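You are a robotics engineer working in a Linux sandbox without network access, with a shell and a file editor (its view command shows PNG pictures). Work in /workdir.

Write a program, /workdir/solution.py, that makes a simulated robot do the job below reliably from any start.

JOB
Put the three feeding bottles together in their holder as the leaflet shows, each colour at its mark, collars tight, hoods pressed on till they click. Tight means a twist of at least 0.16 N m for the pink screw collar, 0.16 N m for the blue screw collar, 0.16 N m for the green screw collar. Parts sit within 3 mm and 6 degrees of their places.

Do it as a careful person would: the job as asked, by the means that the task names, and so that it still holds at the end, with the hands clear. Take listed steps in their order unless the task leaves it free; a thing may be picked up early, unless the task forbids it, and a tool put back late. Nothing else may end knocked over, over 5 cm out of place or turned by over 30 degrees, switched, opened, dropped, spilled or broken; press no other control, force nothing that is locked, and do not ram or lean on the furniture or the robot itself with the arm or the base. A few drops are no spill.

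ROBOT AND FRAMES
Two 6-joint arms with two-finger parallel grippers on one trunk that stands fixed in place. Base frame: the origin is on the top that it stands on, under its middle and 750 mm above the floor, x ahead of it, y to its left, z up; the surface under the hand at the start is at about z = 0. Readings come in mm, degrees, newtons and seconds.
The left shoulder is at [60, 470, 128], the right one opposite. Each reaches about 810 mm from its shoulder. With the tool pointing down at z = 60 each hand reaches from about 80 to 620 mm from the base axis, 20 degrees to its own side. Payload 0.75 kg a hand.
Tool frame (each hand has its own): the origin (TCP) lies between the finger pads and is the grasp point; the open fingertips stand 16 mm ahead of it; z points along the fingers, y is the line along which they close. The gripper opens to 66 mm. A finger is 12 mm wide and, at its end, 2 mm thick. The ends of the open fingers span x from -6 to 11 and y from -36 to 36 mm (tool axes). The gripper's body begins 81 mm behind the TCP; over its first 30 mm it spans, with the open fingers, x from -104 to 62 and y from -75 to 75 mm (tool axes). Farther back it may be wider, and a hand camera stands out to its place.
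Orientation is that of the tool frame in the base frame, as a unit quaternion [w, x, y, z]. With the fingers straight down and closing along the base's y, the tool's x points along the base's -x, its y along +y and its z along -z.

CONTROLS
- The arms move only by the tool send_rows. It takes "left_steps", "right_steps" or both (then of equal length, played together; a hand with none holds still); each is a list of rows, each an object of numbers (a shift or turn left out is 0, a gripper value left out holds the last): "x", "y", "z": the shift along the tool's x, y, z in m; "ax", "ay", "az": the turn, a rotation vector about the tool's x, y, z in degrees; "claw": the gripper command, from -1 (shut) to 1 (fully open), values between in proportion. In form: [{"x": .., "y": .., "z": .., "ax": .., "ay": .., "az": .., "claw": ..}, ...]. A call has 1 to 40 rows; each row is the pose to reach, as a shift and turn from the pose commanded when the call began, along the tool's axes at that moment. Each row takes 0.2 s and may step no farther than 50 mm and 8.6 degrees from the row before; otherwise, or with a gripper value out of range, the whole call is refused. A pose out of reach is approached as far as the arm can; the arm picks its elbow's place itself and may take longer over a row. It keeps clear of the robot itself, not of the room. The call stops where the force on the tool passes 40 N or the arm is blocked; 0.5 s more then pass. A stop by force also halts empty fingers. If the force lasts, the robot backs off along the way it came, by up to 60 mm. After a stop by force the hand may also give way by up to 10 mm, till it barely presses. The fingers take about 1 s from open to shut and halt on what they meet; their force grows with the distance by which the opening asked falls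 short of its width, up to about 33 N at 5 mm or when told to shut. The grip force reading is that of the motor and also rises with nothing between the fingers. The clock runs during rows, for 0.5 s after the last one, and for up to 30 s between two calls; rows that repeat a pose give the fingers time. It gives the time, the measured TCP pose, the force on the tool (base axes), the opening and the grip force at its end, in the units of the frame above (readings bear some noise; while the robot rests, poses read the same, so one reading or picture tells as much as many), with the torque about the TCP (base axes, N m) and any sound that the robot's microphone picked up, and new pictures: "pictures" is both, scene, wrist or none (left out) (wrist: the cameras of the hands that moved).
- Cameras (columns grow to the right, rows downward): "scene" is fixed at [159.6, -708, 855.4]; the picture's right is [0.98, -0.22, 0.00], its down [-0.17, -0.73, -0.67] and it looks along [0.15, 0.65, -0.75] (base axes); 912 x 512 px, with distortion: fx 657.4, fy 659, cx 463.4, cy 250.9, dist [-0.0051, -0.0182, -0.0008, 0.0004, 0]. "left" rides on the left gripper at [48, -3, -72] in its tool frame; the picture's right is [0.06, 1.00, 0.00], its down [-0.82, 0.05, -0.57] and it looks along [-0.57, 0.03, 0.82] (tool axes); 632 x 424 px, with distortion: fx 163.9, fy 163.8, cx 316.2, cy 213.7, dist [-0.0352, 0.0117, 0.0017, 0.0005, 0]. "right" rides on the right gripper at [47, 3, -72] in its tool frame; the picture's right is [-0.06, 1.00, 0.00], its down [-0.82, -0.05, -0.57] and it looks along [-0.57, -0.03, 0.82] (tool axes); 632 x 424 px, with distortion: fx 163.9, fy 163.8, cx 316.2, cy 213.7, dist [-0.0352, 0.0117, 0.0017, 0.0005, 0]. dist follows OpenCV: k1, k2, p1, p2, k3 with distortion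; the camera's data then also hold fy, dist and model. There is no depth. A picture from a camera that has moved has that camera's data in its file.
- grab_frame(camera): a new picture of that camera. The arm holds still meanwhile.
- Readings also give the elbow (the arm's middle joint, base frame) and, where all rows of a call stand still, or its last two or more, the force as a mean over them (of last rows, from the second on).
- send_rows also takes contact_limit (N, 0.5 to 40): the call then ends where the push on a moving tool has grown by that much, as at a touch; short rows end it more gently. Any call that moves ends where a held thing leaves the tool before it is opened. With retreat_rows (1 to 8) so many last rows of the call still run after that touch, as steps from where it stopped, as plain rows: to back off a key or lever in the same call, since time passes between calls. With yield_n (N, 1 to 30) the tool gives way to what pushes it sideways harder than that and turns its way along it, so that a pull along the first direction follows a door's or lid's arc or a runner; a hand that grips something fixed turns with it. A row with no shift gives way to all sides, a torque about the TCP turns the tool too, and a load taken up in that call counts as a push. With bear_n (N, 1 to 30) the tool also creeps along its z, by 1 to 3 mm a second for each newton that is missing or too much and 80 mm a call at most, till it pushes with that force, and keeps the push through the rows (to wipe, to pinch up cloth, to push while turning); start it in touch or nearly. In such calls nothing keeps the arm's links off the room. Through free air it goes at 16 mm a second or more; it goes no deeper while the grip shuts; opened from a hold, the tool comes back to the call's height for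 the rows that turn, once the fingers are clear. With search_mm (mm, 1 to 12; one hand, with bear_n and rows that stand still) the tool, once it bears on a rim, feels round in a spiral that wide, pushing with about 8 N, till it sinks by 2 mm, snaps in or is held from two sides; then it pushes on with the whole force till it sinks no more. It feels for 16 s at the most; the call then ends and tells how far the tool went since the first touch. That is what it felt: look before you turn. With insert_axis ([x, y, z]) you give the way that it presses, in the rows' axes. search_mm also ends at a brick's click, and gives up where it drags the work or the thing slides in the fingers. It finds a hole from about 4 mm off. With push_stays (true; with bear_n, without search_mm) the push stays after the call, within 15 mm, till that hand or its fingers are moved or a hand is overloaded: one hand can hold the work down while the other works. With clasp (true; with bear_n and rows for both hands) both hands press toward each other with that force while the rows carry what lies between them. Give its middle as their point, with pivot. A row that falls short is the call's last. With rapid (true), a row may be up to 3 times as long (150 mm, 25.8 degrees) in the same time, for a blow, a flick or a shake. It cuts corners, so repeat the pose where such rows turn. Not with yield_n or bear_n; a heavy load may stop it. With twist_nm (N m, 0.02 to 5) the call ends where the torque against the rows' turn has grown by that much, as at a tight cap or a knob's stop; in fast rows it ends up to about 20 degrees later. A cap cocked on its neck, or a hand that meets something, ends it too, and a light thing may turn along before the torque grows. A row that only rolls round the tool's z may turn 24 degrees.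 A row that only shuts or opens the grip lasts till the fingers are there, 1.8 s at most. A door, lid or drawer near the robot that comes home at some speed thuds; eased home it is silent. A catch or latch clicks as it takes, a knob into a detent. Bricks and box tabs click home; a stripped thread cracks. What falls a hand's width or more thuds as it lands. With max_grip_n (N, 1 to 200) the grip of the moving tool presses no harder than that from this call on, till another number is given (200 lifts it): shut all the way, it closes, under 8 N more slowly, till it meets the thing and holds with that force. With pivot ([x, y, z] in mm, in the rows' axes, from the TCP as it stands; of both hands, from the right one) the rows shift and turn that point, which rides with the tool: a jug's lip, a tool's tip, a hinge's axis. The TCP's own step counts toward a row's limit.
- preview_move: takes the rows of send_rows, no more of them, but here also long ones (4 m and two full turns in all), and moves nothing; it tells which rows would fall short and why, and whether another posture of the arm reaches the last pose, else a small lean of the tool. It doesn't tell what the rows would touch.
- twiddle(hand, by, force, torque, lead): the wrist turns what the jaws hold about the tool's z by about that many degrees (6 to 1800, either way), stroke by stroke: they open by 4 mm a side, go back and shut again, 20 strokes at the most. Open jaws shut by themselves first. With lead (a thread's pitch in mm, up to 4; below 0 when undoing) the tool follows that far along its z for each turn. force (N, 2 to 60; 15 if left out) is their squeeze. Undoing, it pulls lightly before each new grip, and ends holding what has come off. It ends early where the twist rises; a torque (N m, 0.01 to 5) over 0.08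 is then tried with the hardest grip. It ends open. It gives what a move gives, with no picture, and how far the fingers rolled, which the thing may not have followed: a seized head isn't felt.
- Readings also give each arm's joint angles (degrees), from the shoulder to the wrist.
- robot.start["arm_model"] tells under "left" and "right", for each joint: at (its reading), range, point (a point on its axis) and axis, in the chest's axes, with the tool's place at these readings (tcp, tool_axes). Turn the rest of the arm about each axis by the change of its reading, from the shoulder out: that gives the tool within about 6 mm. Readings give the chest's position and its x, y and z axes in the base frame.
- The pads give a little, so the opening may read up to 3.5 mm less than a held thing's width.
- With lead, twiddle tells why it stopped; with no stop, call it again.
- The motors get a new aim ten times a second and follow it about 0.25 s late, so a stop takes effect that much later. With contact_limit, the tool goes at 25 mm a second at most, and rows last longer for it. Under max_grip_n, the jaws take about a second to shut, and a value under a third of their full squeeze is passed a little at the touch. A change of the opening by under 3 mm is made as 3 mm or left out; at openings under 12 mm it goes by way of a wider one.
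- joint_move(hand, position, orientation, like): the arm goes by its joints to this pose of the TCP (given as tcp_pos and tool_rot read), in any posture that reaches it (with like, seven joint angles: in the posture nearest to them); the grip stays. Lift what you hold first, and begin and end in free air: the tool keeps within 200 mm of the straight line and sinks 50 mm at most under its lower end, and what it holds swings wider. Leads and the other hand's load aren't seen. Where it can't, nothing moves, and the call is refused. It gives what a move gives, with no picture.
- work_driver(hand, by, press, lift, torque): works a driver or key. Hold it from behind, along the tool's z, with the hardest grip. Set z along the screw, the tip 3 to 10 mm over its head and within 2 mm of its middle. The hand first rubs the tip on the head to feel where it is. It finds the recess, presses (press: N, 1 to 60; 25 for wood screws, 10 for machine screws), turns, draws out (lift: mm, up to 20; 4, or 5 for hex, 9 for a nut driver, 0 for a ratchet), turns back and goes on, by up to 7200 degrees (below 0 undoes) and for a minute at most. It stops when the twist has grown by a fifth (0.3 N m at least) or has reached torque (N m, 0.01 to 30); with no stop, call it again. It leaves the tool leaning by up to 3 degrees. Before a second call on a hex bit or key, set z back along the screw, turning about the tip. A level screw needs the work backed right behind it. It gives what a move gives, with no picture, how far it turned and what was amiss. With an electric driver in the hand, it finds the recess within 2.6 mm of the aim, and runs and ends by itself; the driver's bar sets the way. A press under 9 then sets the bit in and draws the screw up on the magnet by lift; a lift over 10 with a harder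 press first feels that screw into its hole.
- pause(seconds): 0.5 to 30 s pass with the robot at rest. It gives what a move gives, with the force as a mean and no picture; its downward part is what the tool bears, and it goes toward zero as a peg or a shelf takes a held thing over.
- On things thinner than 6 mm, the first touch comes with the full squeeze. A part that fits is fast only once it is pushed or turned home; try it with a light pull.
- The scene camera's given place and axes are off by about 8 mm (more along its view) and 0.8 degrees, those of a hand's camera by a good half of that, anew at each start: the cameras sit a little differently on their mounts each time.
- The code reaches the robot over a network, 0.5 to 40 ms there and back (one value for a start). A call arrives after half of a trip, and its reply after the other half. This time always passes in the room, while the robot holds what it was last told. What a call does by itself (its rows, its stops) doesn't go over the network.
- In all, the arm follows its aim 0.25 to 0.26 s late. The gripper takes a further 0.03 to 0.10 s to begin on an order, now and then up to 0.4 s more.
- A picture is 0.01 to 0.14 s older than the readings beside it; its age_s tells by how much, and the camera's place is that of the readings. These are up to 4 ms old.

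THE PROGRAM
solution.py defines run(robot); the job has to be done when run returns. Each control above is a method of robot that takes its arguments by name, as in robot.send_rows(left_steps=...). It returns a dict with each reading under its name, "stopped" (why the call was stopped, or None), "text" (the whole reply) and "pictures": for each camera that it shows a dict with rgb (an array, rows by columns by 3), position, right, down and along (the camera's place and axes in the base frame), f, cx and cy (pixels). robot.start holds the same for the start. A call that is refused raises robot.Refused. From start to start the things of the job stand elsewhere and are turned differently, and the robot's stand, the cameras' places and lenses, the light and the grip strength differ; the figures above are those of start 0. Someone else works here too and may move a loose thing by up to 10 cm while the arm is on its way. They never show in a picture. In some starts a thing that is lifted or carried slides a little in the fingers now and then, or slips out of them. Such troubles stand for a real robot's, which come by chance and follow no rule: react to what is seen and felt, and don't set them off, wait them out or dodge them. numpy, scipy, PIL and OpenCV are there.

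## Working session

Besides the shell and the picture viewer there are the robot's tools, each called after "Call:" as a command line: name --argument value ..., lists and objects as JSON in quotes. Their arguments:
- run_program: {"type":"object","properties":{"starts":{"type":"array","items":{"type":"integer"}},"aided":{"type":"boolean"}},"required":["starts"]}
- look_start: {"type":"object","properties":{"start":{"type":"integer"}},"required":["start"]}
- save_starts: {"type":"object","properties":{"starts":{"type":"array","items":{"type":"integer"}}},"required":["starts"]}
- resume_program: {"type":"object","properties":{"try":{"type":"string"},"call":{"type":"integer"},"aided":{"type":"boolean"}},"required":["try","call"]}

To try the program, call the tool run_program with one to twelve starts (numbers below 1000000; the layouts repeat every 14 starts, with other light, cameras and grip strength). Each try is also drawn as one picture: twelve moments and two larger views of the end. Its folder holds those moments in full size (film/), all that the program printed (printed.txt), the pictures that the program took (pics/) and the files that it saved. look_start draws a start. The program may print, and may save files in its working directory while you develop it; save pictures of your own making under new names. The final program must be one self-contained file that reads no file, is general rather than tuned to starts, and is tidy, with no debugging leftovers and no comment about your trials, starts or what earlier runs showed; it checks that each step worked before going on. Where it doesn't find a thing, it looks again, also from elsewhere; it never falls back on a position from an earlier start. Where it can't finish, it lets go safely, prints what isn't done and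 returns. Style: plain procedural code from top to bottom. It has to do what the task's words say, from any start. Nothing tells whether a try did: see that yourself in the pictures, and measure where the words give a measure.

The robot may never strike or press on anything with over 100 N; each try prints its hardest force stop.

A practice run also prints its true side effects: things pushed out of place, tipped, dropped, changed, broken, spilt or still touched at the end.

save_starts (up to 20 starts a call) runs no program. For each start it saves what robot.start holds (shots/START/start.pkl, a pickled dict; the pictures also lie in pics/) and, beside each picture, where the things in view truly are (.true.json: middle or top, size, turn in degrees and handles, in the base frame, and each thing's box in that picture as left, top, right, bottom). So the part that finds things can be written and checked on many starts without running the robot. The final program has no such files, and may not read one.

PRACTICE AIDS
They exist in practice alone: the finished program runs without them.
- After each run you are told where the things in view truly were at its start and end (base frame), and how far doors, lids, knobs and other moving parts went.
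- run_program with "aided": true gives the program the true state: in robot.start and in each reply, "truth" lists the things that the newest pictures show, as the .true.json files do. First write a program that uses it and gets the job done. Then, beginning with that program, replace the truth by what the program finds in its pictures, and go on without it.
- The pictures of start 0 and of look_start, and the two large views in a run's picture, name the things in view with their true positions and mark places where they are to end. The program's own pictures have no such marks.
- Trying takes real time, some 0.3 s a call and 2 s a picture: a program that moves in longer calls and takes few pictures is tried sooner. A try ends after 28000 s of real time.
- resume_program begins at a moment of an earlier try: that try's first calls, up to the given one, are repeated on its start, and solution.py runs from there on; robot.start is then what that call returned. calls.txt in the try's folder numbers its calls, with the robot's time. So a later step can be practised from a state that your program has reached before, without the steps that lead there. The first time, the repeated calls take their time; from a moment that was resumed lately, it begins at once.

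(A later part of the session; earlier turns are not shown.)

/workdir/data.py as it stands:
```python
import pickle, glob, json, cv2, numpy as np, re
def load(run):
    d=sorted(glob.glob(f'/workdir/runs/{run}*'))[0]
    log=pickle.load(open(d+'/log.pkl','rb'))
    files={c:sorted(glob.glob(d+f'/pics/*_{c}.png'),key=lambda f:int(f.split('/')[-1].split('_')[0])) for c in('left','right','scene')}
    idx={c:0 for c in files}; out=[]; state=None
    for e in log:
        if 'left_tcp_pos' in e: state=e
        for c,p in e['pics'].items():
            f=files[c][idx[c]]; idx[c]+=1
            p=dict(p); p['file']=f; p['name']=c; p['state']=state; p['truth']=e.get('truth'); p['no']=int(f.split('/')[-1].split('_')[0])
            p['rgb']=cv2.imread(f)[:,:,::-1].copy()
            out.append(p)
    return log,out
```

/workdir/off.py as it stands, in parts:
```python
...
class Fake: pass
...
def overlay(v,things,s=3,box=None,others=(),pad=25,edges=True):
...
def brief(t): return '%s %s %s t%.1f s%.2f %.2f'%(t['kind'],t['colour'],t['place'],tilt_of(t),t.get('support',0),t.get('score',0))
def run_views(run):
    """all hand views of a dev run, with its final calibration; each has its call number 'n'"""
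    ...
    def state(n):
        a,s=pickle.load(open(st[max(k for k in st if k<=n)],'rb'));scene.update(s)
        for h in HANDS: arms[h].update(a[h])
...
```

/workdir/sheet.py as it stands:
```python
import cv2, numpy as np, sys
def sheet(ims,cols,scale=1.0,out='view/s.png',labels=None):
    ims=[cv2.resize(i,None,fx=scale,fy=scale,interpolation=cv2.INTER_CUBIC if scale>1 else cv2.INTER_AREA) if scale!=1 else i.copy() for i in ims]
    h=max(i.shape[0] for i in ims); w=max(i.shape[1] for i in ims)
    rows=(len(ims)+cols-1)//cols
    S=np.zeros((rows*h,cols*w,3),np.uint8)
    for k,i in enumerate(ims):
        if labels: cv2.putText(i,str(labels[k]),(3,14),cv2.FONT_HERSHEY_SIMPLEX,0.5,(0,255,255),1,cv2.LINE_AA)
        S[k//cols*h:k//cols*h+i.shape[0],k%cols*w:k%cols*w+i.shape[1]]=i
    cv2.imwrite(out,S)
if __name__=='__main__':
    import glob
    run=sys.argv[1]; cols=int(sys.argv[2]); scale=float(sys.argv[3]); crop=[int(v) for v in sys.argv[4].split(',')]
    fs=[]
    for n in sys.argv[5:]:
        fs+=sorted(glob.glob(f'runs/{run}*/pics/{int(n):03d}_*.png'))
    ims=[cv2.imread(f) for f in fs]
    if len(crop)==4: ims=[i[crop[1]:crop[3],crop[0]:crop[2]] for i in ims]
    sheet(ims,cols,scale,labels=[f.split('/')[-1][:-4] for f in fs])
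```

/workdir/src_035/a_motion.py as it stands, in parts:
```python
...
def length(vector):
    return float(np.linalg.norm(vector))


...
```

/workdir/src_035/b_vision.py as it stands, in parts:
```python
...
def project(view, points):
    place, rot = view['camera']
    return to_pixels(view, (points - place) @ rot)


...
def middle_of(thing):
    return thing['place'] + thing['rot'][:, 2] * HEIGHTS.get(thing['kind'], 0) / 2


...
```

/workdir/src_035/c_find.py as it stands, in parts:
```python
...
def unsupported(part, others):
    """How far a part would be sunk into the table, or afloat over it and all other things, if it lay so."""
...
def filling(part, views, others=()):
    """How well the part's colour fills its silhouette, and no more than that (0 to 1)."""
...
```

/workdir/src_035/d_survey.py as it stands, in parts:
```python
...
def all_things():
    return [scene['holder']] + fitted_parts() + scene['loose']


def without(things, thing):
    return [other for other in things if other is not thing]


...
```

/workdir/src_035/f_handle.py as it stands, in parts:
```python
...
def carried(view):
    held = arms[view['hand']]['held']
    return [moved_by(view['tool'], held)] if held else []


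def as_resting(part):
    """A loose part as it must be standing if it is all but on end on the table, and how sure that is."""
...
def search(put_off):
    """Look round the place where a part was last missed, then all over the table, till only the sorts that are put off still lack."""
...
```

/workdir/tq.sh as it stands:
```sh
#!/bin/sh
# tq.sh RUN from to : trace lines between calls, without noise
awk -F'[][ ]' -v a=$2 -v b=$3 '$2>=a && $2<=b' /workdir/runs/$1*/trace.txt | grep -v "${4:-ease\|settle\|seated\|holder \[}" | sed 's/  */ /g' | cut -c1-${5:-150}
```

```bash
cd /workdir && cat src/b_vision.py
```

```text
# ---------------------------------------------------------------- what the things look like

COLOURS = ('pink', 'blue', 'green')
# For each tint: its hues (middle, half width, fading) and the saturations from which it begins and fully counts.
TINTS = {'pink': (332, 17, 14, 0.10, 0.19), 'blue': (209, 16, 13, 0.10, 0.19), 'green': (137, 24, 19, 0.10, 0.19),
         'pale pink': (335, 28, 12, 0.035, 0.08), 'pale blue': (215, 28, 20, 0.05, 0.11), 'pale green': (126, 42, 18, 0.035, 0.08),
         'amber': (39, 7, 6, 0.22, 0.35), 'cream': (55, 10, 6, 0.08, 0.16)}

# Outlines (radius, height) of the round parts, from the axis at the foot round the outside to the top.
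PROFILES = {
    'bottle': [(0, 0), (21, 0), (25.6, 4.5), (25.6, 87), (24, 91), (19.9, 99), (19.9, 112), (16.3, 112), (16.3, 98), (0, 98)],
    'tube': [(0, 0), (2.5, 0), (4.9, 1.7), (4.9, 45.5), (15.8, 55.1), (15.8, 60.1), (19.5, 60.1), (19.5, 62), (8, 62), (8, 69), (5.6, 74),
             (0, 74)],
    'teat': [(0, 20), (11, 10), (12, 0), (19.4, 0), (19.4, 2), (14.4, 2), (14.4, 12), (12, 16.7), (5.3, 25.8), (5.3, 29), (5.7, 34.5),
             (5, 37.5), (0, 39)],
    'collar': [(16, 16.5), (21.2, 16.5), (21.2, 0), (25.1, 0), (25.1, 17.8), (24, 18.8), (20.3, 18.8), (20.3, 24.4), (19.7, 25.1),
               (14.8, 25.1), (16, 16.5)],
    'hood': [(0, 38), (20, 20), (21, 0), (23.6, 0), (23.6, 18.7), (22.4, 27.6), (18.8, 36.6), (11.1, 41.8), (0, 42.5)],
}
HEIGHTS = {kind: max(z for _, z in profile) for kind, profile in PROFILES.items()}
RADII = {kind: max(r for r, _ in profile) for kind, profile in PROFILES.items()}

# The holder in its own frame: x runs from the pink pocket to the green one.
POCKETS = {colour: np.array([82.0 * (k - 1), 6.0, 0.0]) for k, colour in enumerate(COLOURS)}
PLATE, POCKET_INNER, POCKET_OUTER, POCKET_TOP = (124.9, 47.0, 9.9), 26.3, 31.8, 32.3
DISC_RADIUS, MARK_HEIGHT, BAR_OFFSET, BAR_HALF = 22.0, 11.0, -42.0, (24.8, 6.8)

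# Edges of the finger on the tool's +y side, y counted from its pad: two points and the way out of the finger.
FINGER_EDGES = [((7.35, 1.05, 16), (12.5, 12.9, -10), (1, 0, 0)), ((7.35, 0.05, 16), (-2.75, 0.05, 16), (0, -1, 0)),
                ((-2.75, 0.05, 16), (-19.6, 4.6, -30), (0, -1, 0))]


# ---------------------------------------------------------------- pictures

def to_pixels(view, points):
    """Pixels of points given in the camera's frame."""
    lens = view['lens']
    k1, k2, p1, p2, k3 = lens['dist']
    depth = np.maximum(points[..., 2], 1e-3)
    x, y = points[..., 0] / depth, points[..., 1] / depth
    r = np.minimum(x * x + y * y, 12.0)
    scale = 1 + r * (k1 + r * (k2 + r * k3))
    return np.stack([lens['f'] * (x * scale + 2 * p1 * x * y + p2 * (r + 2 * x * x)) + lens['cx'],
                     lens['fy'] * (y * scale + p1 * (r + 2 * y * y) + 2 * p2 * x * y) + lens['cy']], -1)


def project(view, points):
    place, rot = view['camera']
    return to_pixels(view, (points - place) @ rot)


def rays_through(view, pixels):
    lens = view['lens']
    matrix = np.array([[lens['f'], 0, lens['cx']], [0, lens['fy'], lens['cy']], [0, 0, 1]])
    flat = cv2.undistortPointsIter(np.asarray(pixels, float).reshape(-1, 1, 2), matrix, np.array(lens['dist'], float),
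                                   None, None, (cv2.TERM_CRITERIA_COUNT, 15, 0)).reshape(-1, 2)
    return unit(np.c_[flat, np.ones(len(flat))] @ view['camera'][1].T)


def at_height(view, ray, height):
    """Where a ray from the camera meets the level of that height."""
    eye = view['camera'][0]
    return eye + ray * (height - eye[2]) / min(ray[2], -1e-3)


def sample(image, pixels):
    grid = np.clip(pixels, -9, 2000).astype(np.float32).reshape(-1, pixels.shape[-2], 2)
    return cv2.remap(image, grid, None, cv2.INTER_LINEAR, borderMode=cv2.BORDER_REPLICATE).reshape(
        pixels.shape[:-1] + image.shape[2:])


def matching(colours, tint):
    """How well colours fit a tint (0 to 1)."""
    hue, saturation, value = cv2.cvtColor(colours.reshape(1, -1, 3), cv2.COLOR_RGB2HSV).T.reshape((3,) + colours.shape[:-1])
    if tint == 'white':
        return ramp(saturation, 0.25, 0.12) * ramp(value, 0.35, 0.6)
    if tint == 'dark':
        return ramp(value, 0.42, 0.25)
    middle, width, fading, faint, full = TINTS[tint]
    return ramp(np.abs(wrap(hue - middle)), width + fading, width) * ramp(saturation, faint, full) * ramp(value, 0.1, 0.2)


def burnt_out(colours, thing):
    """How far colours are so bright that the thing could be there unseen (0 to 1). That befalls only the pale vent tubes."""
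    return ramp(colours.min(-1), 0.93, 0.97) * (thing['kind'] == 'tube')


def camera_reading(picture):
    u, _, v = np.linalg.svd(np.array([picture['right'], picture['down'], picture['along']], float).T)
    return np.array(picture['position'], float), u @ v


def compose(outer, inner):
    return outer[0] + outer[1] @ inner[0], outer[1] @ inner[1]


def invert(pose):
    return -pose[1].T @ pose[0], pose[1].T


def moved_by(pose, thing):
    """A thing given in a frame, seen from the frame in which that one has this pose."""
    place, rot = compose(pose, (thing['place'], thing['rot']))
    return dict(thing, place=place, rot=rot)


def aim_view(view):
    """Work out where the tool and the camera were, by the present calibration."""
    hand, q = view['hand'], view['joints']
    view['tool'] = chain(hand, q + arms[hand]['offsets'])[:2]
    view['camera'] = compose(view['tool'], arms[hand]['mount'])


def finger_mask(view, shape):
    """1 where the hand itself, or the picture's border, hides the scene."""
    mask = np.ones(shape, np.uint8)
    mask[2:-2, 2:-2] = 0
    place, rot = arms[view['hand']]['mount']
    near, far = np.array(FINGER_EDGES[0][:2], float), np.array(FINGER_EDGES[2][:2], float)
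    for side in (-1, 1):
        corners = np.array([far[1], far[0], FINGER_EDGES[1][0], near[0], near[1]]) + [0, view['opening'] / 2, 0]
        pixels = to_pixels(view, (corners * [1, side, 1] - place) @ rot)
        border = shape[1] * (side + 1) / 2
        below = pixels[0] + unit(pixels[0] - pixels[1]) * shape[0]
        outline = np.vstack([below, pixels, [border, pixels[-1, 1] + 20], [border, below[1]]])
        cv2.fillPoly(mask, [np.round(outline).astype(np.int32)], 1)
    mask[int(0.8 * shape[0]):] = 1
    return cv2.dilate(mask, np.ones((5, 5), np.uint8))


def true_colours(hand, rgb):
    """A picture, white balanced, with the colour put back that its brightest spots have lost."""
    image = cv2.GaussianBlur(rgb.astype(np.float32) / 255, (0, 0), 0.6)
    thin = image[:image.shape[0] // 2:2, ::2].reshape(-1, 3)
    pale = thin[(thin.min(1) > 0.5) & (thin.max(1) < 0.95) & (np.ptp(thin, axis=1) < 0.27 * thin.max(1))]
    if len(pale) > 300:
        bright = pale[pale.sum(1) >= np.median(pale.sum(1))]
        arms[hand]['whites'].append(np.median(bright / bright.mean(1, keepdims=True), axis=0))
    balanced = image / np.median(arms[hand]['whites'] or [np.ones(3)], axis=0)
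    value, faded = balanced.max(2, keepdims=True), ramp(image.max(2, keepdims=True), 0.88, 1.0)
    return (value - (value - balanced) * ramp(image, 0.995, 0.965) * (1 + 0.7 * faded)).astype(np.float32)


def make_view(hand, picture, opening):
    """A hand camera's picture with where it was taken from."""
    image = true_colours(hand, picture['rgb'])
    tool = compose(camera_reading(picture), invert(arms[hand]['read_mount']))
    q = solve_joints(hand, *tool)
    view = {'hand': hand, 'joints': read_joints(hand, reading) if q is None else q, 'opening': opening, 'image': image,
            'lens': {key: picture[key] for key in ('f', 'fy', 'cx', 'cy', 'dist')}}
    view['mask'] = finger_mask(view, image.shape[:2])
    aim_view(view)
    return view


def look(hand):
    return make_view(hand, robot.grab_frame(camera=hand)['pictures'][hand], reading[hand + '_grip_width'])


# ---------------------------------------------------------------- outlines

def tint_of(thing):
    return {'tube': 'cream', 'teat': 'amber', 'bottle': 'pale %s' % thing['colour']}.get(thing['kind'], thing['colour'])


def middle_of(thing):
    return thing['place'] + thing['rot'][:, 2] * HEIGHTS.get(thing['kind'], 0) / 2


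def crosses(profile, starts, ways, near, far):
    """Which rays (in a round part's frame) meet its surface between the parameters near and far."""
    (r0, z0), (r1, z1) = np.array(profile[:-1], float).T, np.array(profile[1:], float).T
    z1 = np.where(z1 == z0, z0 + 0.01, z1)
    slope = (r1 - r0) / (z1 - z0)
    x, y, z = (starts[:, k:k + 1] for k in range(3))
    dx, dy, dz = (ways[:, k:k + 1] for k in range(3))
    radius, growth = r0 + slope * (z - z0), slope * dz
    a = dx * dx + dy * dy - growth * growth + 1e-12
    b, c = x * dx + y * dy - radius * growth, x * x + y * y - radius * radius
    square = b * b - a * c
    hit = np.zeros(square.shape, bool)
    for sign in (-1, 1):
        s = (-b + sign * np.sqrt(np.abs(square))) / a
        hit |= (square > 0) & (s > near) & (s < far) & ((z + s * dz - z0) * (z + s * dz - z1) <= 0)
    return hit.any(1)


def round_outline(thing, eye):
    """Points on the edges that a round part shows to the eye (all in the part's frame)."""
    profile = np.array(PROFILES[thing['kind']], float)
    runs = np.diff(profile, axis=0)
    faces = unit(np.c_[runs[:, 1], -runs[:, 0]])
    distance, bearing = max(np.hypot(eye[0], eye[1]), 1e-3), np.arctan2(eye[1], eye[0])
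    spots = []
    for k, (radius, height) in enumerate(profile[:-1]):
        if radius > 0:
            around = np.linspace(0, 2 * np.pi, int(np.clip(3 * radius, 20, 64)), endpoint=False)
            toward = np.c_[distance * np.cos(around) - radius, np.full(len(around), eye[2] - height)]
            if faces[k - 1, 0] * faces[k, 1] - faces[k - 1, 1] * faces[k, 0] > 0:
                front = [toward @ faces[k - 1] > 0, toward @ faces[k] > 0]
                sharp = faces[k - 1] @ faces[k] < 0.5
                for a in np.flatnonzero((front[0] != front[1]) | (front[0] & sharp)):
                    spots.append((radius, height, around[a], *unit(faces[k - 1] + faces[k]), 0, 0, front[0][a] == front[1][a]))
        if faces[k, 0] > 0.05:
            cosine = (radius - faces[k, 1] * (eye[2] - height) / faces[k, 0]) / distance
            count = int(np.ceil(length(runs[k]) / 3))
            for share in (np.arange(count) + 0.5) / count if abs(cosine) < 1 else []:
                for side in (-1, 1):
                    spots.append((*(profile[k] + share * runs[k]), side * np.arccos(cosine), *faces[k], *runs[k], 0))
    radius, height, around, out_r, out_z, run_r, run_z, crease = np.array(spots, float).T
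    outward = np.c_[np.cos(around + bearing), np.sin(around + bearing), 0 * around]
    points = outward * radius[:, None] + height[:, None] * UP
    along = np.where((run_z == 0)[:, None], np.cross(UP, outward), outward * run_r[:, None] + run_z[:, None] * UP)
    bulge, sight = outward * out_r[:, None] + out_z[:, None] * UP, unit(eye - points)
    normals = unit(np.cross(along, sight))
    normals *= np.where((normals * bulge).sum(1) < 0, -1, 1)[:, None]
    beside = points + np.where(crease[:, None] > 0, bulge, normals) * 0.4
    keep = ~crosses(profile, beside, sight, 0.0, 1e4)
    inner = (crease > 0) | crosses(profile, beside, sight, -1e4, 0.0)
    return points[keep], normals[keep], np.full(keep.sum(), tint_of(thing)), inner[keep]


def holder_outline(eye):
    """Points on the edges that the holder shows to the eye (all in the holder's frame)."""
    around = np.linspace(0, 2 * np.pi, 32, endpoint=False)
    ring = np.c_[np.cos(around), np.sin(around), 0 * around]
    pieces = []

    def box(middle, half, counts, tint):
        for axis in (0, 1):
            for side in (-1, 1):
                points = np.tile(middle, (counts[axis], 1))
                points[:, axis] += side * half[axis]
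                points[:, 1 - axis] += np.linspace(-1, 1, counts[axis]) * (half[1 - axis] - 5)
                pieces.append((points, np.tile(side * np.eye(3)[axis], (counts[axis], 1)), tint, False))

    box(PLATE[2] * UP, PLATE, (12, 36), 'white')
    for colour, pocket in POCKETS.items():
        box(pocket + [0, BAR_OFFSET, MARK_HEIGHT], BAR_HALF, (3, 9), colour)
        pieces.append((pocket + ring * DISC_RADIUS + MARK_HEIGHT * UP, ring, colour, False))
        pieces.append((pocket + ring * POCKET_INNER + POCKET_TOP * UP, -ring, 'white', True))
        pieces.append((pocket + ring * POCKET_OUTER + POCKET_TOP * UP, ring, 'white', True))
    points, normals = np.vstack([p[0] for p in pieces]), np.vstack([p[1] for p in pieces])
    tints, inner = (np.concatenate([np.full(len(p[0]), p[k]) for p in pieces]) for k in (2, 3))
    sight = unit(eye - points)
    keep = (tints != 'white') | inner | ((sight * normals).sum(1) < 0)
    for pocket in POCKETS.values():
        wall = [(POCKET_OUTER + 2, 12), (POCKET_OUTER + 2, POCKET_TOP), (POCKET_INNER - 1.5, POCKET_TOP), (POCKET_INNER - 1.5, 12)]
        keep &= inner | ~crosses(wall, points - pocket, sight, 0.0, 1e4)
    sideways = unit(np.cross(np.cross(UP, normals), sight))
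    return points[keep], sideways[keep], tints[keep], inner[keep]


def finger_outline(opening, eye):
    """Points on the fingers' edges, in the tool's frame."""
    points, normals = [], []
    for side in (-1, 1):
        for start, end, out in np.array(FINGER_EDGES, float):
            spots = (start + np.linspace(0.2, 0.85, 10)[:, None] * (end - start) + [0, opening / 2, 0]) * [1, side, 1]
            across = unit(np.cross((end - start) * [1, side, 1], eye - spots))
            points.append(spots)
            normals.append(across * np.sign(across @ (out * [1, side, 1]))[:, None])
    points = np.vstack(points)
    return points, np.vstack(normals), np.full(len(points), 'dark'), np.zeros(len(points), bool)


def hidden(points, eye, others):
    """Which points lie behind one of the other parts."""
    behind = np.zeros(len(points), bool)
    sight = unit(eye - points)
    for other in others:
        if other['kind'] in PROFILES:
            offset = middle_of(other) - points
            close = np.linalg.norm(np.cross(offset, sight), axis=1) < np.hypot(HEIGHTS[other['kind']] / 2, 28)
            if close.any():
                fat = [(r + 1.2 * (r > 0), z) for r, z in PROFILES[other['kind']]]
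                behind[close] |= crosses(fat, (points[close] - other['place']) @ other['rot'], sight[close] @ other['rot'], 2.5, 1e4)
    return behind


# ---------------------------------------------------------------- fitting outlines to pictures

def find_edges(view, thing, reach, others=()):
    """For each visible outline point, the three likeliest picture edges within reach (px) across it."""
    eye = view['camera'][0]
    squash = thing.get('squash', 1.0)
    local = (eye - thing['place']) @ thing['rot'] / squash
    if thing['kind'] == 'holder':
        points, normals, tints, inner = holder_outline(local)
    elif thing['kind'] == 'fingers':
        points, normals, tints, inner = finger_outline(view['opening'], local)
    else:
        points, normals, tints, inner = round_outline(thing, local)
    points, normals = thing['place'] + points * squash @ thing['rot'].T, normals / squash @ thing['rot'].T
    pixels = project(view, points)
    keep = ((points - eye) @ view['camera'][1][:, 2] > 12) & ~hidden(points, eye, others) & (points[:, 2] > thing.get('sunk', -99))
    keep &= sample(view['mask'], pixels) == 0
    keep &= burnt_out(sample(view['image'], pixels + 2.0 * np.array([[[1, 1]], [[1, -1]], [[-1, 1]], [[-1, -1]]])), thing).min(0) < 0.5
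    seen = keep[~inner].mean() if (~inner).any() else 0.0
    if reach > 4 or length(local) > 330:
        keep &= ~inner
    if keep.sum() < 8:
        return None
    points, normals, tints, inner, pixels = (array[keep] for array in (points, normals, tints, inner, pixels))
    slopes = np.stack([project(view, points + 0.01 * step) - pixels for step in np.eye(3)], -1) * 100
    tangent = np.einsum('nij,nj->ni', slopes, np.cross(normals, eye - points))
    across = unit(np.c_[tangent[:, 1], -tangent[:, 0]])
    across *= np.sign(np.einsum('ni,nij,nj->n', across, slopes, normals))[:, None]

    steps = np.arange(-reach - 3, reach + 3.01, 0.5)
    spots = pixels[:, None] + steps[None, :, None] * across[:, None]
    colours = sample(view['image'], spots)
    contrast = np.linalg.norm(np.roll(colours, 2, 1) - np.roll(colours, -2, 1), axis=2)
    match = np.zeros(contrast.shape)
    for tint in set(tints):
        match[tints == tint] = matching(colours[tints == tint], tint)
    strength = contrast / (contrast + 0.08 * (0.3 + colours.max(2)))
    inside, outside = np.roll(np.maximum(match, 0.7 * burnt_out(colours, thing)), 4, 1), np.roll(match, -4, 1)
    scores = ramp(strength, 0.25, 0.75) * inside * np.where(inner[:, None], 0.3, 1 - 0.7 * outside)
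    scores *= (contrast >= np.roll(contrast, 1, 1)) & (contrast > np.roll(contrast, -1, 1)) & (np.abs(steps) <= reach)
    scores *= sample(view['mask'], spots) == 0
    best, row = np.clip(np.argsort(-scores, axis=1)[:, :3], 1, len(steps) - 2), np.arange(len(pixels))[:, None]
    before, peak, after = (contrast[row, best + k] for k in (-1, 0, 1))
    offsets = steps[best] + np.clip(0.25 * (before - after) / np.minimum(before - 2 * peak + after, -1e-6), -0.25, 0.25)
    pull = np.einsum('ni,nij->nj', across, slopes)
    return {'pixels': pixels, 'offsets': offsets, 'scores': scores[row, best], 'inner': inner, 'seen': seen,
            'jacobian': np.c_[pull, np.radians(np.cross(points - middle_of(thing), pull))]}


def weigh_edges(edges, step, spread):
    """Information and gradient that the edges give on a step (mm, degrees) of the thing, and its support."""
    jacobian = edges['jacobian']
    misses = edges['offsets'] - (jacobian @ step)[:, None]
    weights = edges['scores'] * np.exp(-0.5 * (misses / spread) ** 2)
    weights /= weights.sum(1, keepdims=True) + 0.12
    weight = weights.sum(1)
    miss = (weights * misses).sum(1) / np.maximum(weight, 1e-9)
    outer = ~edges['inner']
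    support = weight[outer].mean() if outer.any() else 0.0
    weight = np.where(outer, weight, 0.5 * weight) * min(1.0, 30 / len(weight)) / (0.5 * spread) ** 2
    # Blur makes a whole outline look a little wider or narrower: leave that out.
    jacobian = np.c_[jacobian, outer]
    information, gradient = jacobian.T @ (jacobian * weight[:, None]), jacobian.T @ (weight * miss)
    share = information[:6, 6] / (information[6, 6] + 1 / 0.25 ** 2)
    return information[:6, :6] - np.outer(share, information[6, :6]), gradient[:6] - share * gradient[6], support


def shifted(thing, step):
    rotation, middle = turn(step[3:]), middle_of(thing)
    return dict(thing, place=middle + step[:3] + rotation @ (thing['place'] - middle), rot=rotation @ thing['rot'])


def difference(thing, other):
    """The step that takes one pose of a thing to another."""
    if thing['kind'] in PROFILES:
        return np.r_[middle_of(other) - middle_of(thing), turn_vector(swing(thing['rot'][:, 2], other['rot'][:, 2]))]
    return np.r_[other['place'] - thing['place'], turn_vector(other['rot'] @ thing['rot'].T)]


def doubt(across, up, tilt, spin=1.0, frame=np.eye(3)):
    """Prior information on a pose, from its standard deviations (mm, degrees) along a frame's axes."""
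    both = np.kron(np.eye(2), frame)
    return both @ np.diag(1.0 / np.hstack([np.ones(2) * across, up, np.ones(2) * tilt, spin]) ** 2) @ both.T


def fit(thing, views, prior, reach=8, others=(), expected=None):
    """Move a thing until its outline lies on the views' edges. The result tells its support (0 to 1)."""
    expected = expected or thing
    stages = [(r, (r / 2, r / 3, r / 4)) for r in (16, 8) if r <= reach] + [(4, (2, 1.4, 1)), (2.5, (0.9, 0.8, 0.8))]
    for radius, spreads in stages:
        found = [edges for edges in (find_edges(view, thing, radius, others) for view in views) if edges]
        if not found:
            return dict(thing, support=0.0, seen=0.0, information=np.zeros((6, 6)))
        step, home = np.zeros(6), difference(thing, expected)
        for spread in spreads:
            terms = [weigh_edges(edges, step, spread) for edges in found]
            information = sum(term[0] for term in terms)
            step += np.linalg.solve(information + prior, sum(term[1] for term in terms) + prior @ (home - step))
        thing = shifted(thing, step)
    seen = np.array([edges['seen'] for edges in found]) + 1e-6
    return dict(thing, support=float(np.average([term[2] for term in terms], weights=seen)), seen=float(seen.max()),
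                information=information)
```

```bash
cd /workdir && grep -n "not where" runs/035_start41[3458]/trace.txt | cut -c1-200 | head -50; ./tq.sh 035_start415 0 60 | head -80
```

```text
runs/035_start413/trace.txt:210:[365 670s] TROUBLE the teat is not where it was
runs/035_start413/trace.txt:241:[446 835s] TROUBLE the teat is not where it was
runs/035_start413/trace.txt:260:[531 1036s] TROUBLE the teat is not where it was
runs/035_start413/trace.txt:280:[585 1148s] TROUBLE the teat is not where it was
runs/035_start413/trace.txt:296:[633 1247s] TROUBLE the teat is not where it was
runs/035_start413/trace.txt:370:[827 1622s] TROUBLE the pink collar is not where it was
runs/035_start413/trace.txt:375:[886 1775s] TROUBLE the pink collar is not where it was
runs/035_start413/trace.txt:391:[969 1963s] TROUBLE the pink collar is not where it was
runs/035_start413/trace.txt:503:[1208 2369s] TROUBLE the blue collar is not where it was
runs/035_start413/trace.txt:617:[1471 2900s] TROUBLE the pink hood is not where it was
runs/035_start413/trace.txt:621:[1515 3016s] TROUBLE the pink hood is not where it was
runs/035_start413/trace.txt:625:[1560 3132s] TROUBLE the pink hood is not where it was
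runs/035_start413/trace.txt:629:[1604 3247s] TROUBLE the pink hood is not where it was
runs/035_start413/trace.txt:633:[1648 3363s] TROUBLE the pink hood is not where it was
runs/035_start413/trace.txt:637:[1693 3482s] TROUBLE the pink hood is not where it was
runs/035_start413/trace.txt:641:[1738 3604s] TROUBLE the pink hood is not where it was
runs/035_start413/trace.txt:645:[1783 3724s] TROUBLE the pink hood is not where it was
runs/035_start413/trace.txt:649:[1827 3839s] TROUBLE the pink hood is not where it was
runs/035_start413/trace.txt:653:[1872 3956s] TROUBLE the pink hood is not where it was
runs/035_start414/trace.txt:216:[423 719s] TROUBLE the green collar is not where it was
runs/035_start415/trace.txt:20:[48 142s] TROUBLE the pink bottle is not where it was
runs/035_start415/trace.txt:48:[200 500s] TROUBLE the pink bottle is not where it was
runs/035_start418/trace.txt:534:[885 1496s] TROUBLE the blue hood is not where it was
[39 86s] found green hood [400.6 -16.1 29. ] t1.2 s0.88/1.00 0.90 TRUE [405, -20, 29] t0 y-90
[39 86s] found teat [ 229.2 -166.6 27.1] t0.2 s0.85/1.00 0.82 TRUE [232, -170, 28] t0 y-90
[39 86s] found teat [ 247.9 -102.7 26.6] t0.5 s0.83/1.00 0.82 TRUE [251, -106, 28] t0 y-169
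[39 86s] found green collar [311.6 -91.7 21.7] t0.3 s0.82/1.00 0.82 TRUE [315, -95, 21] t0 y-90
[39 86s] found blue bottle [364.3 373.3 63.6] t0.5 s0.77/1.00 0.81 TRUE [370, 370, 64] t0 y-90
[39 86s] found blue hood [ 401.3 -165.9 29.3] t1.0 s0.82/1.00 0.81 TRUE [405, -170, 29] t0 y-90
[39 86s] found green bottle [365.6 552. 63.2] t0.2 s0.69/1.00 0.75 TRUE [372, 550, 64] t0 y-106
[39 86s] found tube [176.2 374.5 37.6] t0.8 s0.76/1.00 0.72 TRUE [181, 372, 37] t0 y151
[39 86s] found blue collar [311.4 -16.8 21.5] t0.8 s0.72/1.00 0.70 TRUE [315, -20, 21] t0 y-90
[39 86s] found pink collar [ 332.2 -195.5 21.8] t3.2 s0.70/1.00 0.69 TRUE [335, -199, 21] t0 y-34
[39 86s] found tube [282.4 493.1 45.2] t0.7 s0.65/1.00 0.66 TRUE [288, 491, 45] t0 y-125
[39 86s] found pink hood [401.1 -91.2 28.7] t0.5 s0.67/1.00 0.65 TRUE [405, -95, 29] t0 y-90
[39 86s] found pink bottle [364. 447.6 62.9] t0.9 s0.60/1.00 0.63 TRUE [370, 445, 64] t0 y-90
[39 86s] left [ 1. -0. 0.4 -3.1 0.7 2.5] [-8.5 -0.1 0.6 0.1 0.1 0.2]
[39 86s] right [ 1.1 -0. 0.1 -0.7 -0.8 -4.1] [-1.8 -0.8 -1.6 -0. 0.5 0.1]
[39 86s] SEARCH [('tube', None), ('teat', None)] [280. 0. 0.]
[45 126s] found teat [180.2 301.8 21.6] t8.4 s0.72/0.53 0.73 TRUE [176, -36, 24] t17 y-25
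[45 126s] found tube [181.4 -34.2 35.4] t168.7 s0.63/1.00 0.67 TRUE [181, 372, 37] t0 y151
[45 126s] TAKE left pink bottle [364.7 447.5 62.8] t1.0 s0.68/1.00 a0 h0.3 tries2 TRUE [370, 445, 64] t0 y-90
[48 142s] TROUBLE the pink bottle is not where it was
[51 146s] SEARCH [('bottle', 'pink')] [364.2 446.7 6.8]
```

```bash
cd /workdir && cat > t28.py <<'EOF'
"""t28.py RUN call kind colour: why check_loose takes or rejects a part in that view"""
exec(open("off.py").read())
cv2.setNumThreads(1)
V=run_views(sys.argv[1]);ims=[]
for spec in sys.argv[2:]:
    n,kind,col=spec.split(':');n=int(n);n=max(c for c in V.calls if c<=n)
    V.state(n-1);v=V[n]
    for part in scene['loose']:
        if part['kind']==kind and (col=='-' or part['colour']==col) and length(middle_of(part)-v['camera'][0])<240:
            others=without(all_things(),part)+carried(v);e,prior=as_resting(part);f=fit(e,[v],prior,8,others)
            print(n,v['hand'],brief(part),'->',brief(f),'seen %.2f fill %.2f unsup %.1f'%(f['seen'],filling(f,[v],others),unsupported(f,others)),'whites',np.median(arms[v['hand']]['whites'],axis=0))
            ims.append(overlay(v,[f],box='auto',others=others))
            u=project(v,middle_of(f)[None])[0];h=60;x=np.r_[u-h,u+h].astype(int).clip(0)
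            ims.append(cv2.resize((v['image'].clip(0,1)*255).astype(np.uint8)[x[1]:x[3],x[0]:x[2],::-1],(300,300)))
            c=v['image'][int(u[1])-3:int(u[1])+3,int(u[0])-3:int(u[0])+3].reshape(-1,3).mean(0);print('   colour',c,cv2.cvtColor(c.reshape(1,1,3),cv2.COLOR_RGB2HSV).ravel(),'raw',v['rgb'][int(u[1]),int(u[0])])
ims=[cv2.resize(i,(300,300)) for i in ims]
while len(ims)%4: ims.append(0*ims[0])
cv2.imwrite('view/a.png',np.vstack([np.hstack(ims[k:k+4]) for k in range(0,len(ims),4)]))
EOF
python3 t28.py 035_start413 1471:hood:pink 827:collar:pink 365:teat:- 1208:collar:blue; cp view/a.png view/b.png; python3 t28.py 035_start415 48:bottle:pink 48:bottle:blue
```

```text
1471 right hood pink [ 392.16 -122.44    7.1 ] t0.9 s0.88 0.91 -> hood pink [ 392.17 -122.1     8.  ] t0.0 s0.00 0.91 seen 1.00 fill 0.00 unsup 0.0 whites [1.03 1.   0.97]
   colour [1.03 0.95 1.03] [300.     0.08   1.03] raw [255 251 255]
827 right collar pink [ 285.6  -192.55    6.94] t1.4 s0.76 0.77 -> collar pink [ 285.64 -189.47    7.89] t0.4 s0.45 0.77 seen 1.00 fill 0.43 unsup 0.3 whites [1.03 1.   0.97]
   colour [0.52 0.49 0.52] [291.68   0.06   0.52] raw [137 126 129]
1208 right collar blue [283.24 -32.    32.94] t179.7 s0.51 0.76 -> collar blue [280.61 -30.61  32.51] t179.2 s0.40 0.76 seen 1.00 fill 0.70 unsup 0.9 whites [1.03 1.   0.97]
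   colour [0.79 0.88 0.98] [213.81   0.19   0.98] raw [224 232 244]
48 left bottle pink [364.24 446.66   6.76] t1.0 s0.68 0.63 -> bottle pink [364.17 444.75   7.62] t1.0 s0.36 0.63 seen 1.00 fill 0.29 unsup 0.7 whites [1.05 0.99 0.97]
   colour [1.   0.85 1.  ] [299.96   0.14   1.  ] raw [255 229 247]
48 left bottle blue [364.72 372.74   7.49] t0.4 s0.78 0.81 -> bottle blue [365.5  373.11   8.28] t0.3 s0.71 0.81 seen 0.83 fill 0.67 unsup 0.2 whites [1.05 0.99 0.97]
   colour [0.85 1.03 1.03] [181.49   0.17   1.03] raw [243 253 254]
```

View /workdir/view/b.png

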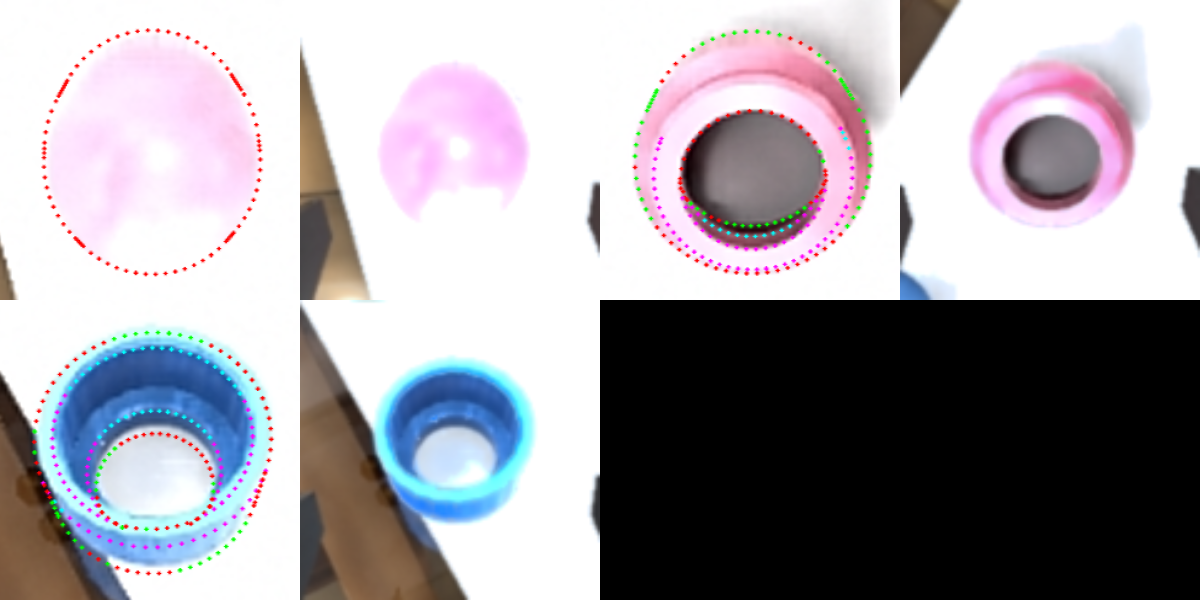

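View /workdir/view/a.png

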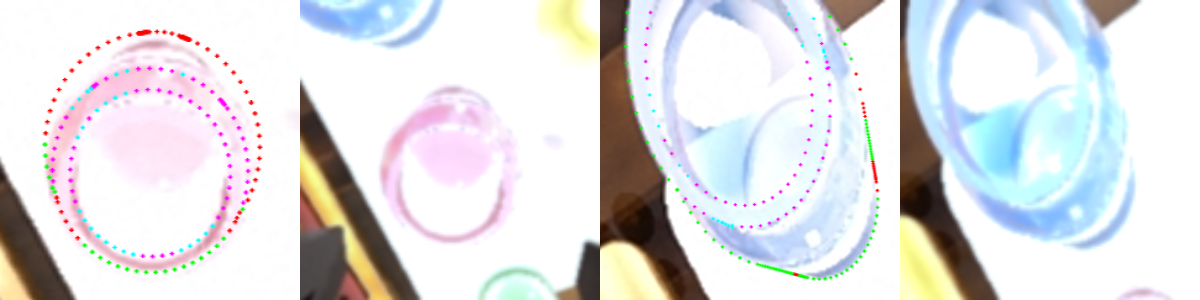

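```bash
cd /workdir && cat t24.py; python3 t24.py 035_start413:1471 035_start413:827 035_start413:365 035_start413:1460 035_start415:48 035_start415:12 035_start415:36 035_start415:45 035_start415:120
```

```text
"""t24.py RUN call...: contact sheet of hand views"""
exec(open("off.py").read())
ims=[]
for spec in sys.argv[1:]:
    run,n=spec.split(':');V=run_views(run);n=min(V.calls,key=lambda c:abs(c-int(n)));im=V[n]['rgb'][:,:,::-1].copy();cv2.putText(im,'%s %d'%(run[-3:],n),(5,415),0,.6,(0,255,255),2);ims.append(im)
while len(ims)%2: ims.append(0*ims[0])
cv2.imwrite('view/a.png',np.vstack([np.hstack(ims[k:k+2]) for k in range(0,len(ims),2)]))
```

View /workdir/view/a.png

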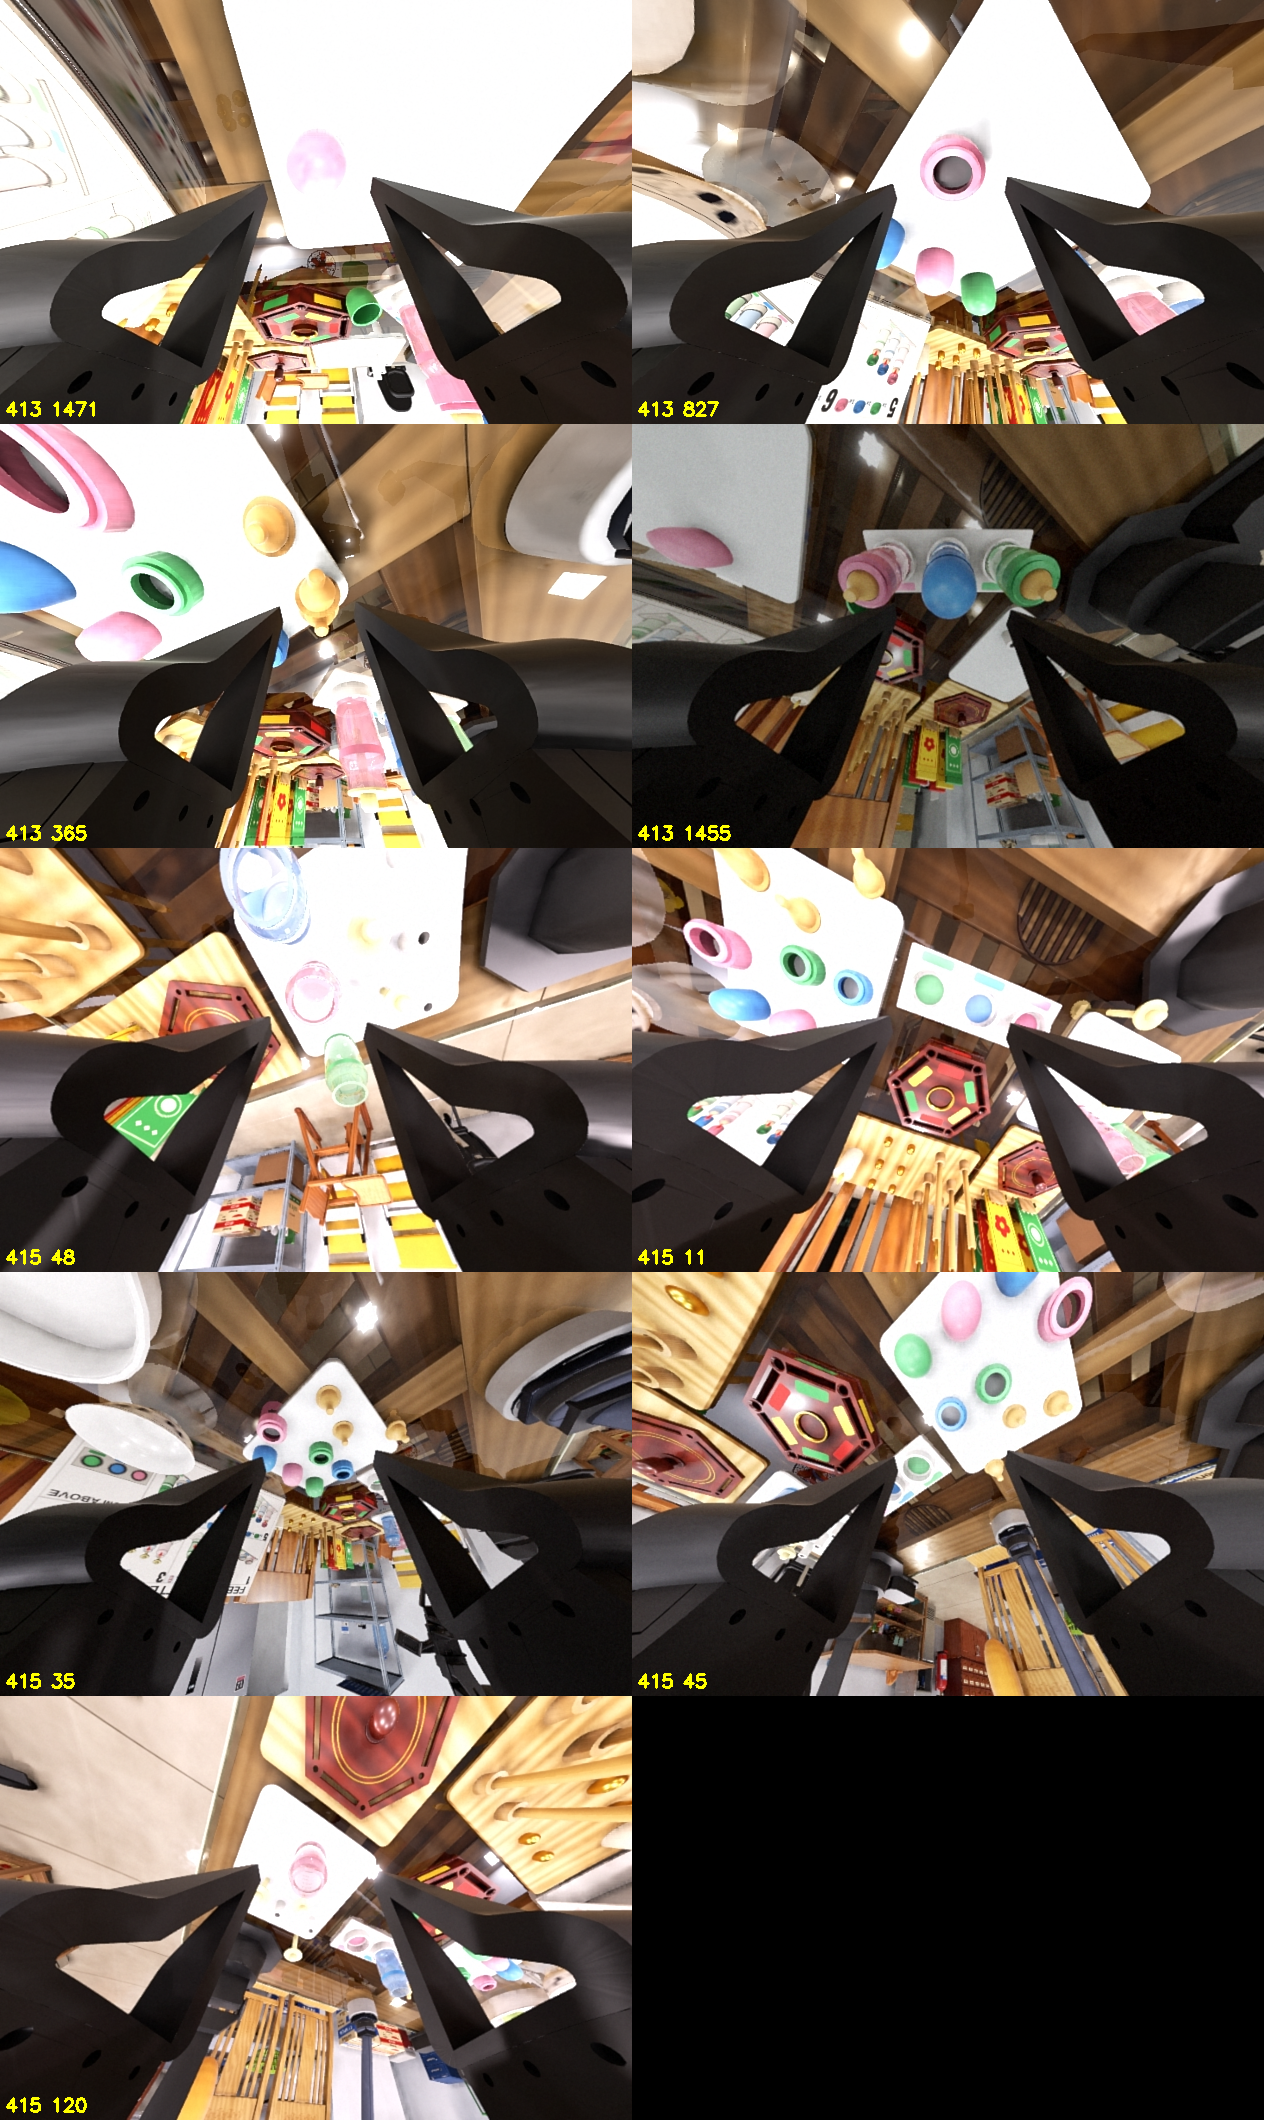

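```bash
cd /workdir && ls shots | tr '\n' ' '; ls runs/028_start300 | head; ls runs/028_start300/pics | head -5; cat > t29.py <<'EOF'
"""exposure of the hand cameras at the start"""
import glob,sys,re,numpy as np,cv2
rows={}
for f in glob.glob('shots/*/pics/*_left.png')+glob.glob('runs/*/pics/000_left.png'):
    n=int(re.search(r'(?:shots/|start)(\d+)',f).group(1))
    r=[]
    for h in('left','right'):
        im=cv2.imread(f.replace('left',h));top=im[:190].reshape(-1,3)
        r+=[np.median(im[340:420,:].mean(2)),np.percentile(top.mean(1),30),(top.min(1)>250).mean()]
    rows[n]=r
R=np.array([[n]+r for n,r in rows.items()]);print(len(R))
np.set_printoptions(precision=2,suppress=True,linewidth=200)
for k,h in((1,'left'),(4,'right')):
    o=R[np.argsort(-R[:,k])];print(h,'finger pct',np.percentile(R[:,k],[0,10,50,80,90,95,100]))
    for r in o[:12]: print('  ',int(r[0]),r[k:k+3])
    print('  darkest',[(int(r[0]),r[k]) for r in o[-5:]])
EOF
python3 t29.py
```

```text
0 1 10 100 101 102 103 104 105 106 107 108 109 11 110 111 112 113 114 115 116 117 118 119 12 120 121 122 123 124 125 126 127 128 129 13 130 131 132 133 134 135 136 137 138 139 2 3 4 5 6 7 8 9 calls.txt
film
film.png
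pics
printed.txt
solution.py
000_left.json
000_left.png
000_right.json
000_right.png
000_scene.json
98
left finger pct [  8.67  14.33  19.    25.    30.77  55.6  124.67]
   416 [124.67 125.67   0.37]
   121 [ 95.33 102.33   0.21]
   408 [ 79.33 101.33   0.  ]
   309 [69.67 99.    0.02]
   105 [64.67 93.67  0.2 ]
   311 [ 54.   134.     0.11]
   104 [43.67 93.    0.  ]
   1 [36.33 94.33  0.  ]
   200 [ 33.33 128.67   0.26]
   138 [31.   74.67  0.  ]
   3 [30.67 62.67  0.  ]
   403 [ 29.33 122.33   0.17]
  darkest [(211, np.float64(13.333333333333334)), (107, np.float64(11.333333333333334)), (205, np.float64(11.333333333333334)), (210, np.float64(10.666666666666666)), (413, np.float64(8.666666666666666))]
right finger pct [12.   15.   20.33 26.67 33.73 43.88 99.33]
   419 [ 99.33 143.67   0.  ]
   404 [83. 94.  0.]
   208 [ 62.67 107.     0.01]
   124 [ 50.33 102.67   0.  ]
   412 [ 47.   147.67   0.04]
   117 [43.33 71.    0.  ]
   1 [ 39.33 104.33   0.07]
   201 [39.   86.67  0.  ]
   109 [36.33 63.    0.  ]
   207 [34.67 73.67  0.  ]
   136 [33.33 67.33  0.  ]
   110 [32.33 66.33  0.02]
  darkest [(130, np.float64(13.666666666666666)), (108, np.float64(13.333333333333334)), (11, np.float64(12.666666666666666)), (7, np.float64(12.333333333333334)), (305, np.float64(12.0))]
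```

Call:
save_starts --starts '[600,601,602,603,604,605,606,607,608,609,610,611,612,613,614,615,616,617,618,619]'

```text
shots/600: start.pkl, pics/000_scene.true.json, pics/000_right.true.json, pics/000_left.true.json
shots/601: start.pkl, pics/000_scene.true.json, pics/000_right.true.json, pics/000_left.true.json
shots/602: start.pkl, pics/000_scene.true.json, pics/000_right.true.json, pics/000_left.true.json
shots/603: start.pkl, pics/000_scene.true.json, pics/000_right.true.json, pics/000_left.true.json
shots/604: start.pkl, pics/000_scene.true.json, pics/000_right.true.json, pics/000_left.true.json
shots/605: start.pkl, pics/000_scene.true.json, pics/000_right.true.json, pics/000_left.true.json
shots/606: start.pkl, pics/000_scene.true.json, pics/000_right.true.json, pics/000_left.true.json
shots/607: start.pkl, pics/000_scene.true.json, pics/000_right.true.json, pics/000_left.true.json
shots/608: start.pkl, pics/000_scene.true.json, pics/000_right.true.json, pics/000_left.true.json
shots/609: start.pkl, pics/000_scene.true.json, pics/000_right.true.json, pics/000_left.true.json
shots/610: start.pkl, pics/000_scene.true.json, pics/000_right.true.json, pics/000_left.true.json
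shots/611: start.pkl, pics/000_scene.true.json, pics/000_right.true.json, pics/000_left.true.json
shots/612: start.pkl, pics/000_scene.true.json, pics/000_right.true.json, pics/000_left.true.json
shots/613: start.pkl, pics/000_scene.true.json, pics/000_right.true.json, pics/000_left.true.json
shots/614: start.pkl, pics/000_scene.true.json, pics/000_right.true.json, pics/000_left.true.json
shots/615: start.pkl, pics/000_scene.true.json, pics/000_right.true.json, pics/000_left.true.json
shots/616: start.pkl, pics/000_scene.true.json, pics/000_right.true.json, pics/000_left.true.json
shots/617: start.pkl, pics/000_scene.true.json, pics/000_right.true.json, pics/000_left.true.json
shots/618: start.pkl, pics/000_scene.true.json, pics/000_right.true.json, pics/000_left.true.json
shots/619: start.pkl, pics/000_scene.true.json, pics/000_right.true.json, pics/000_left.true.json
```

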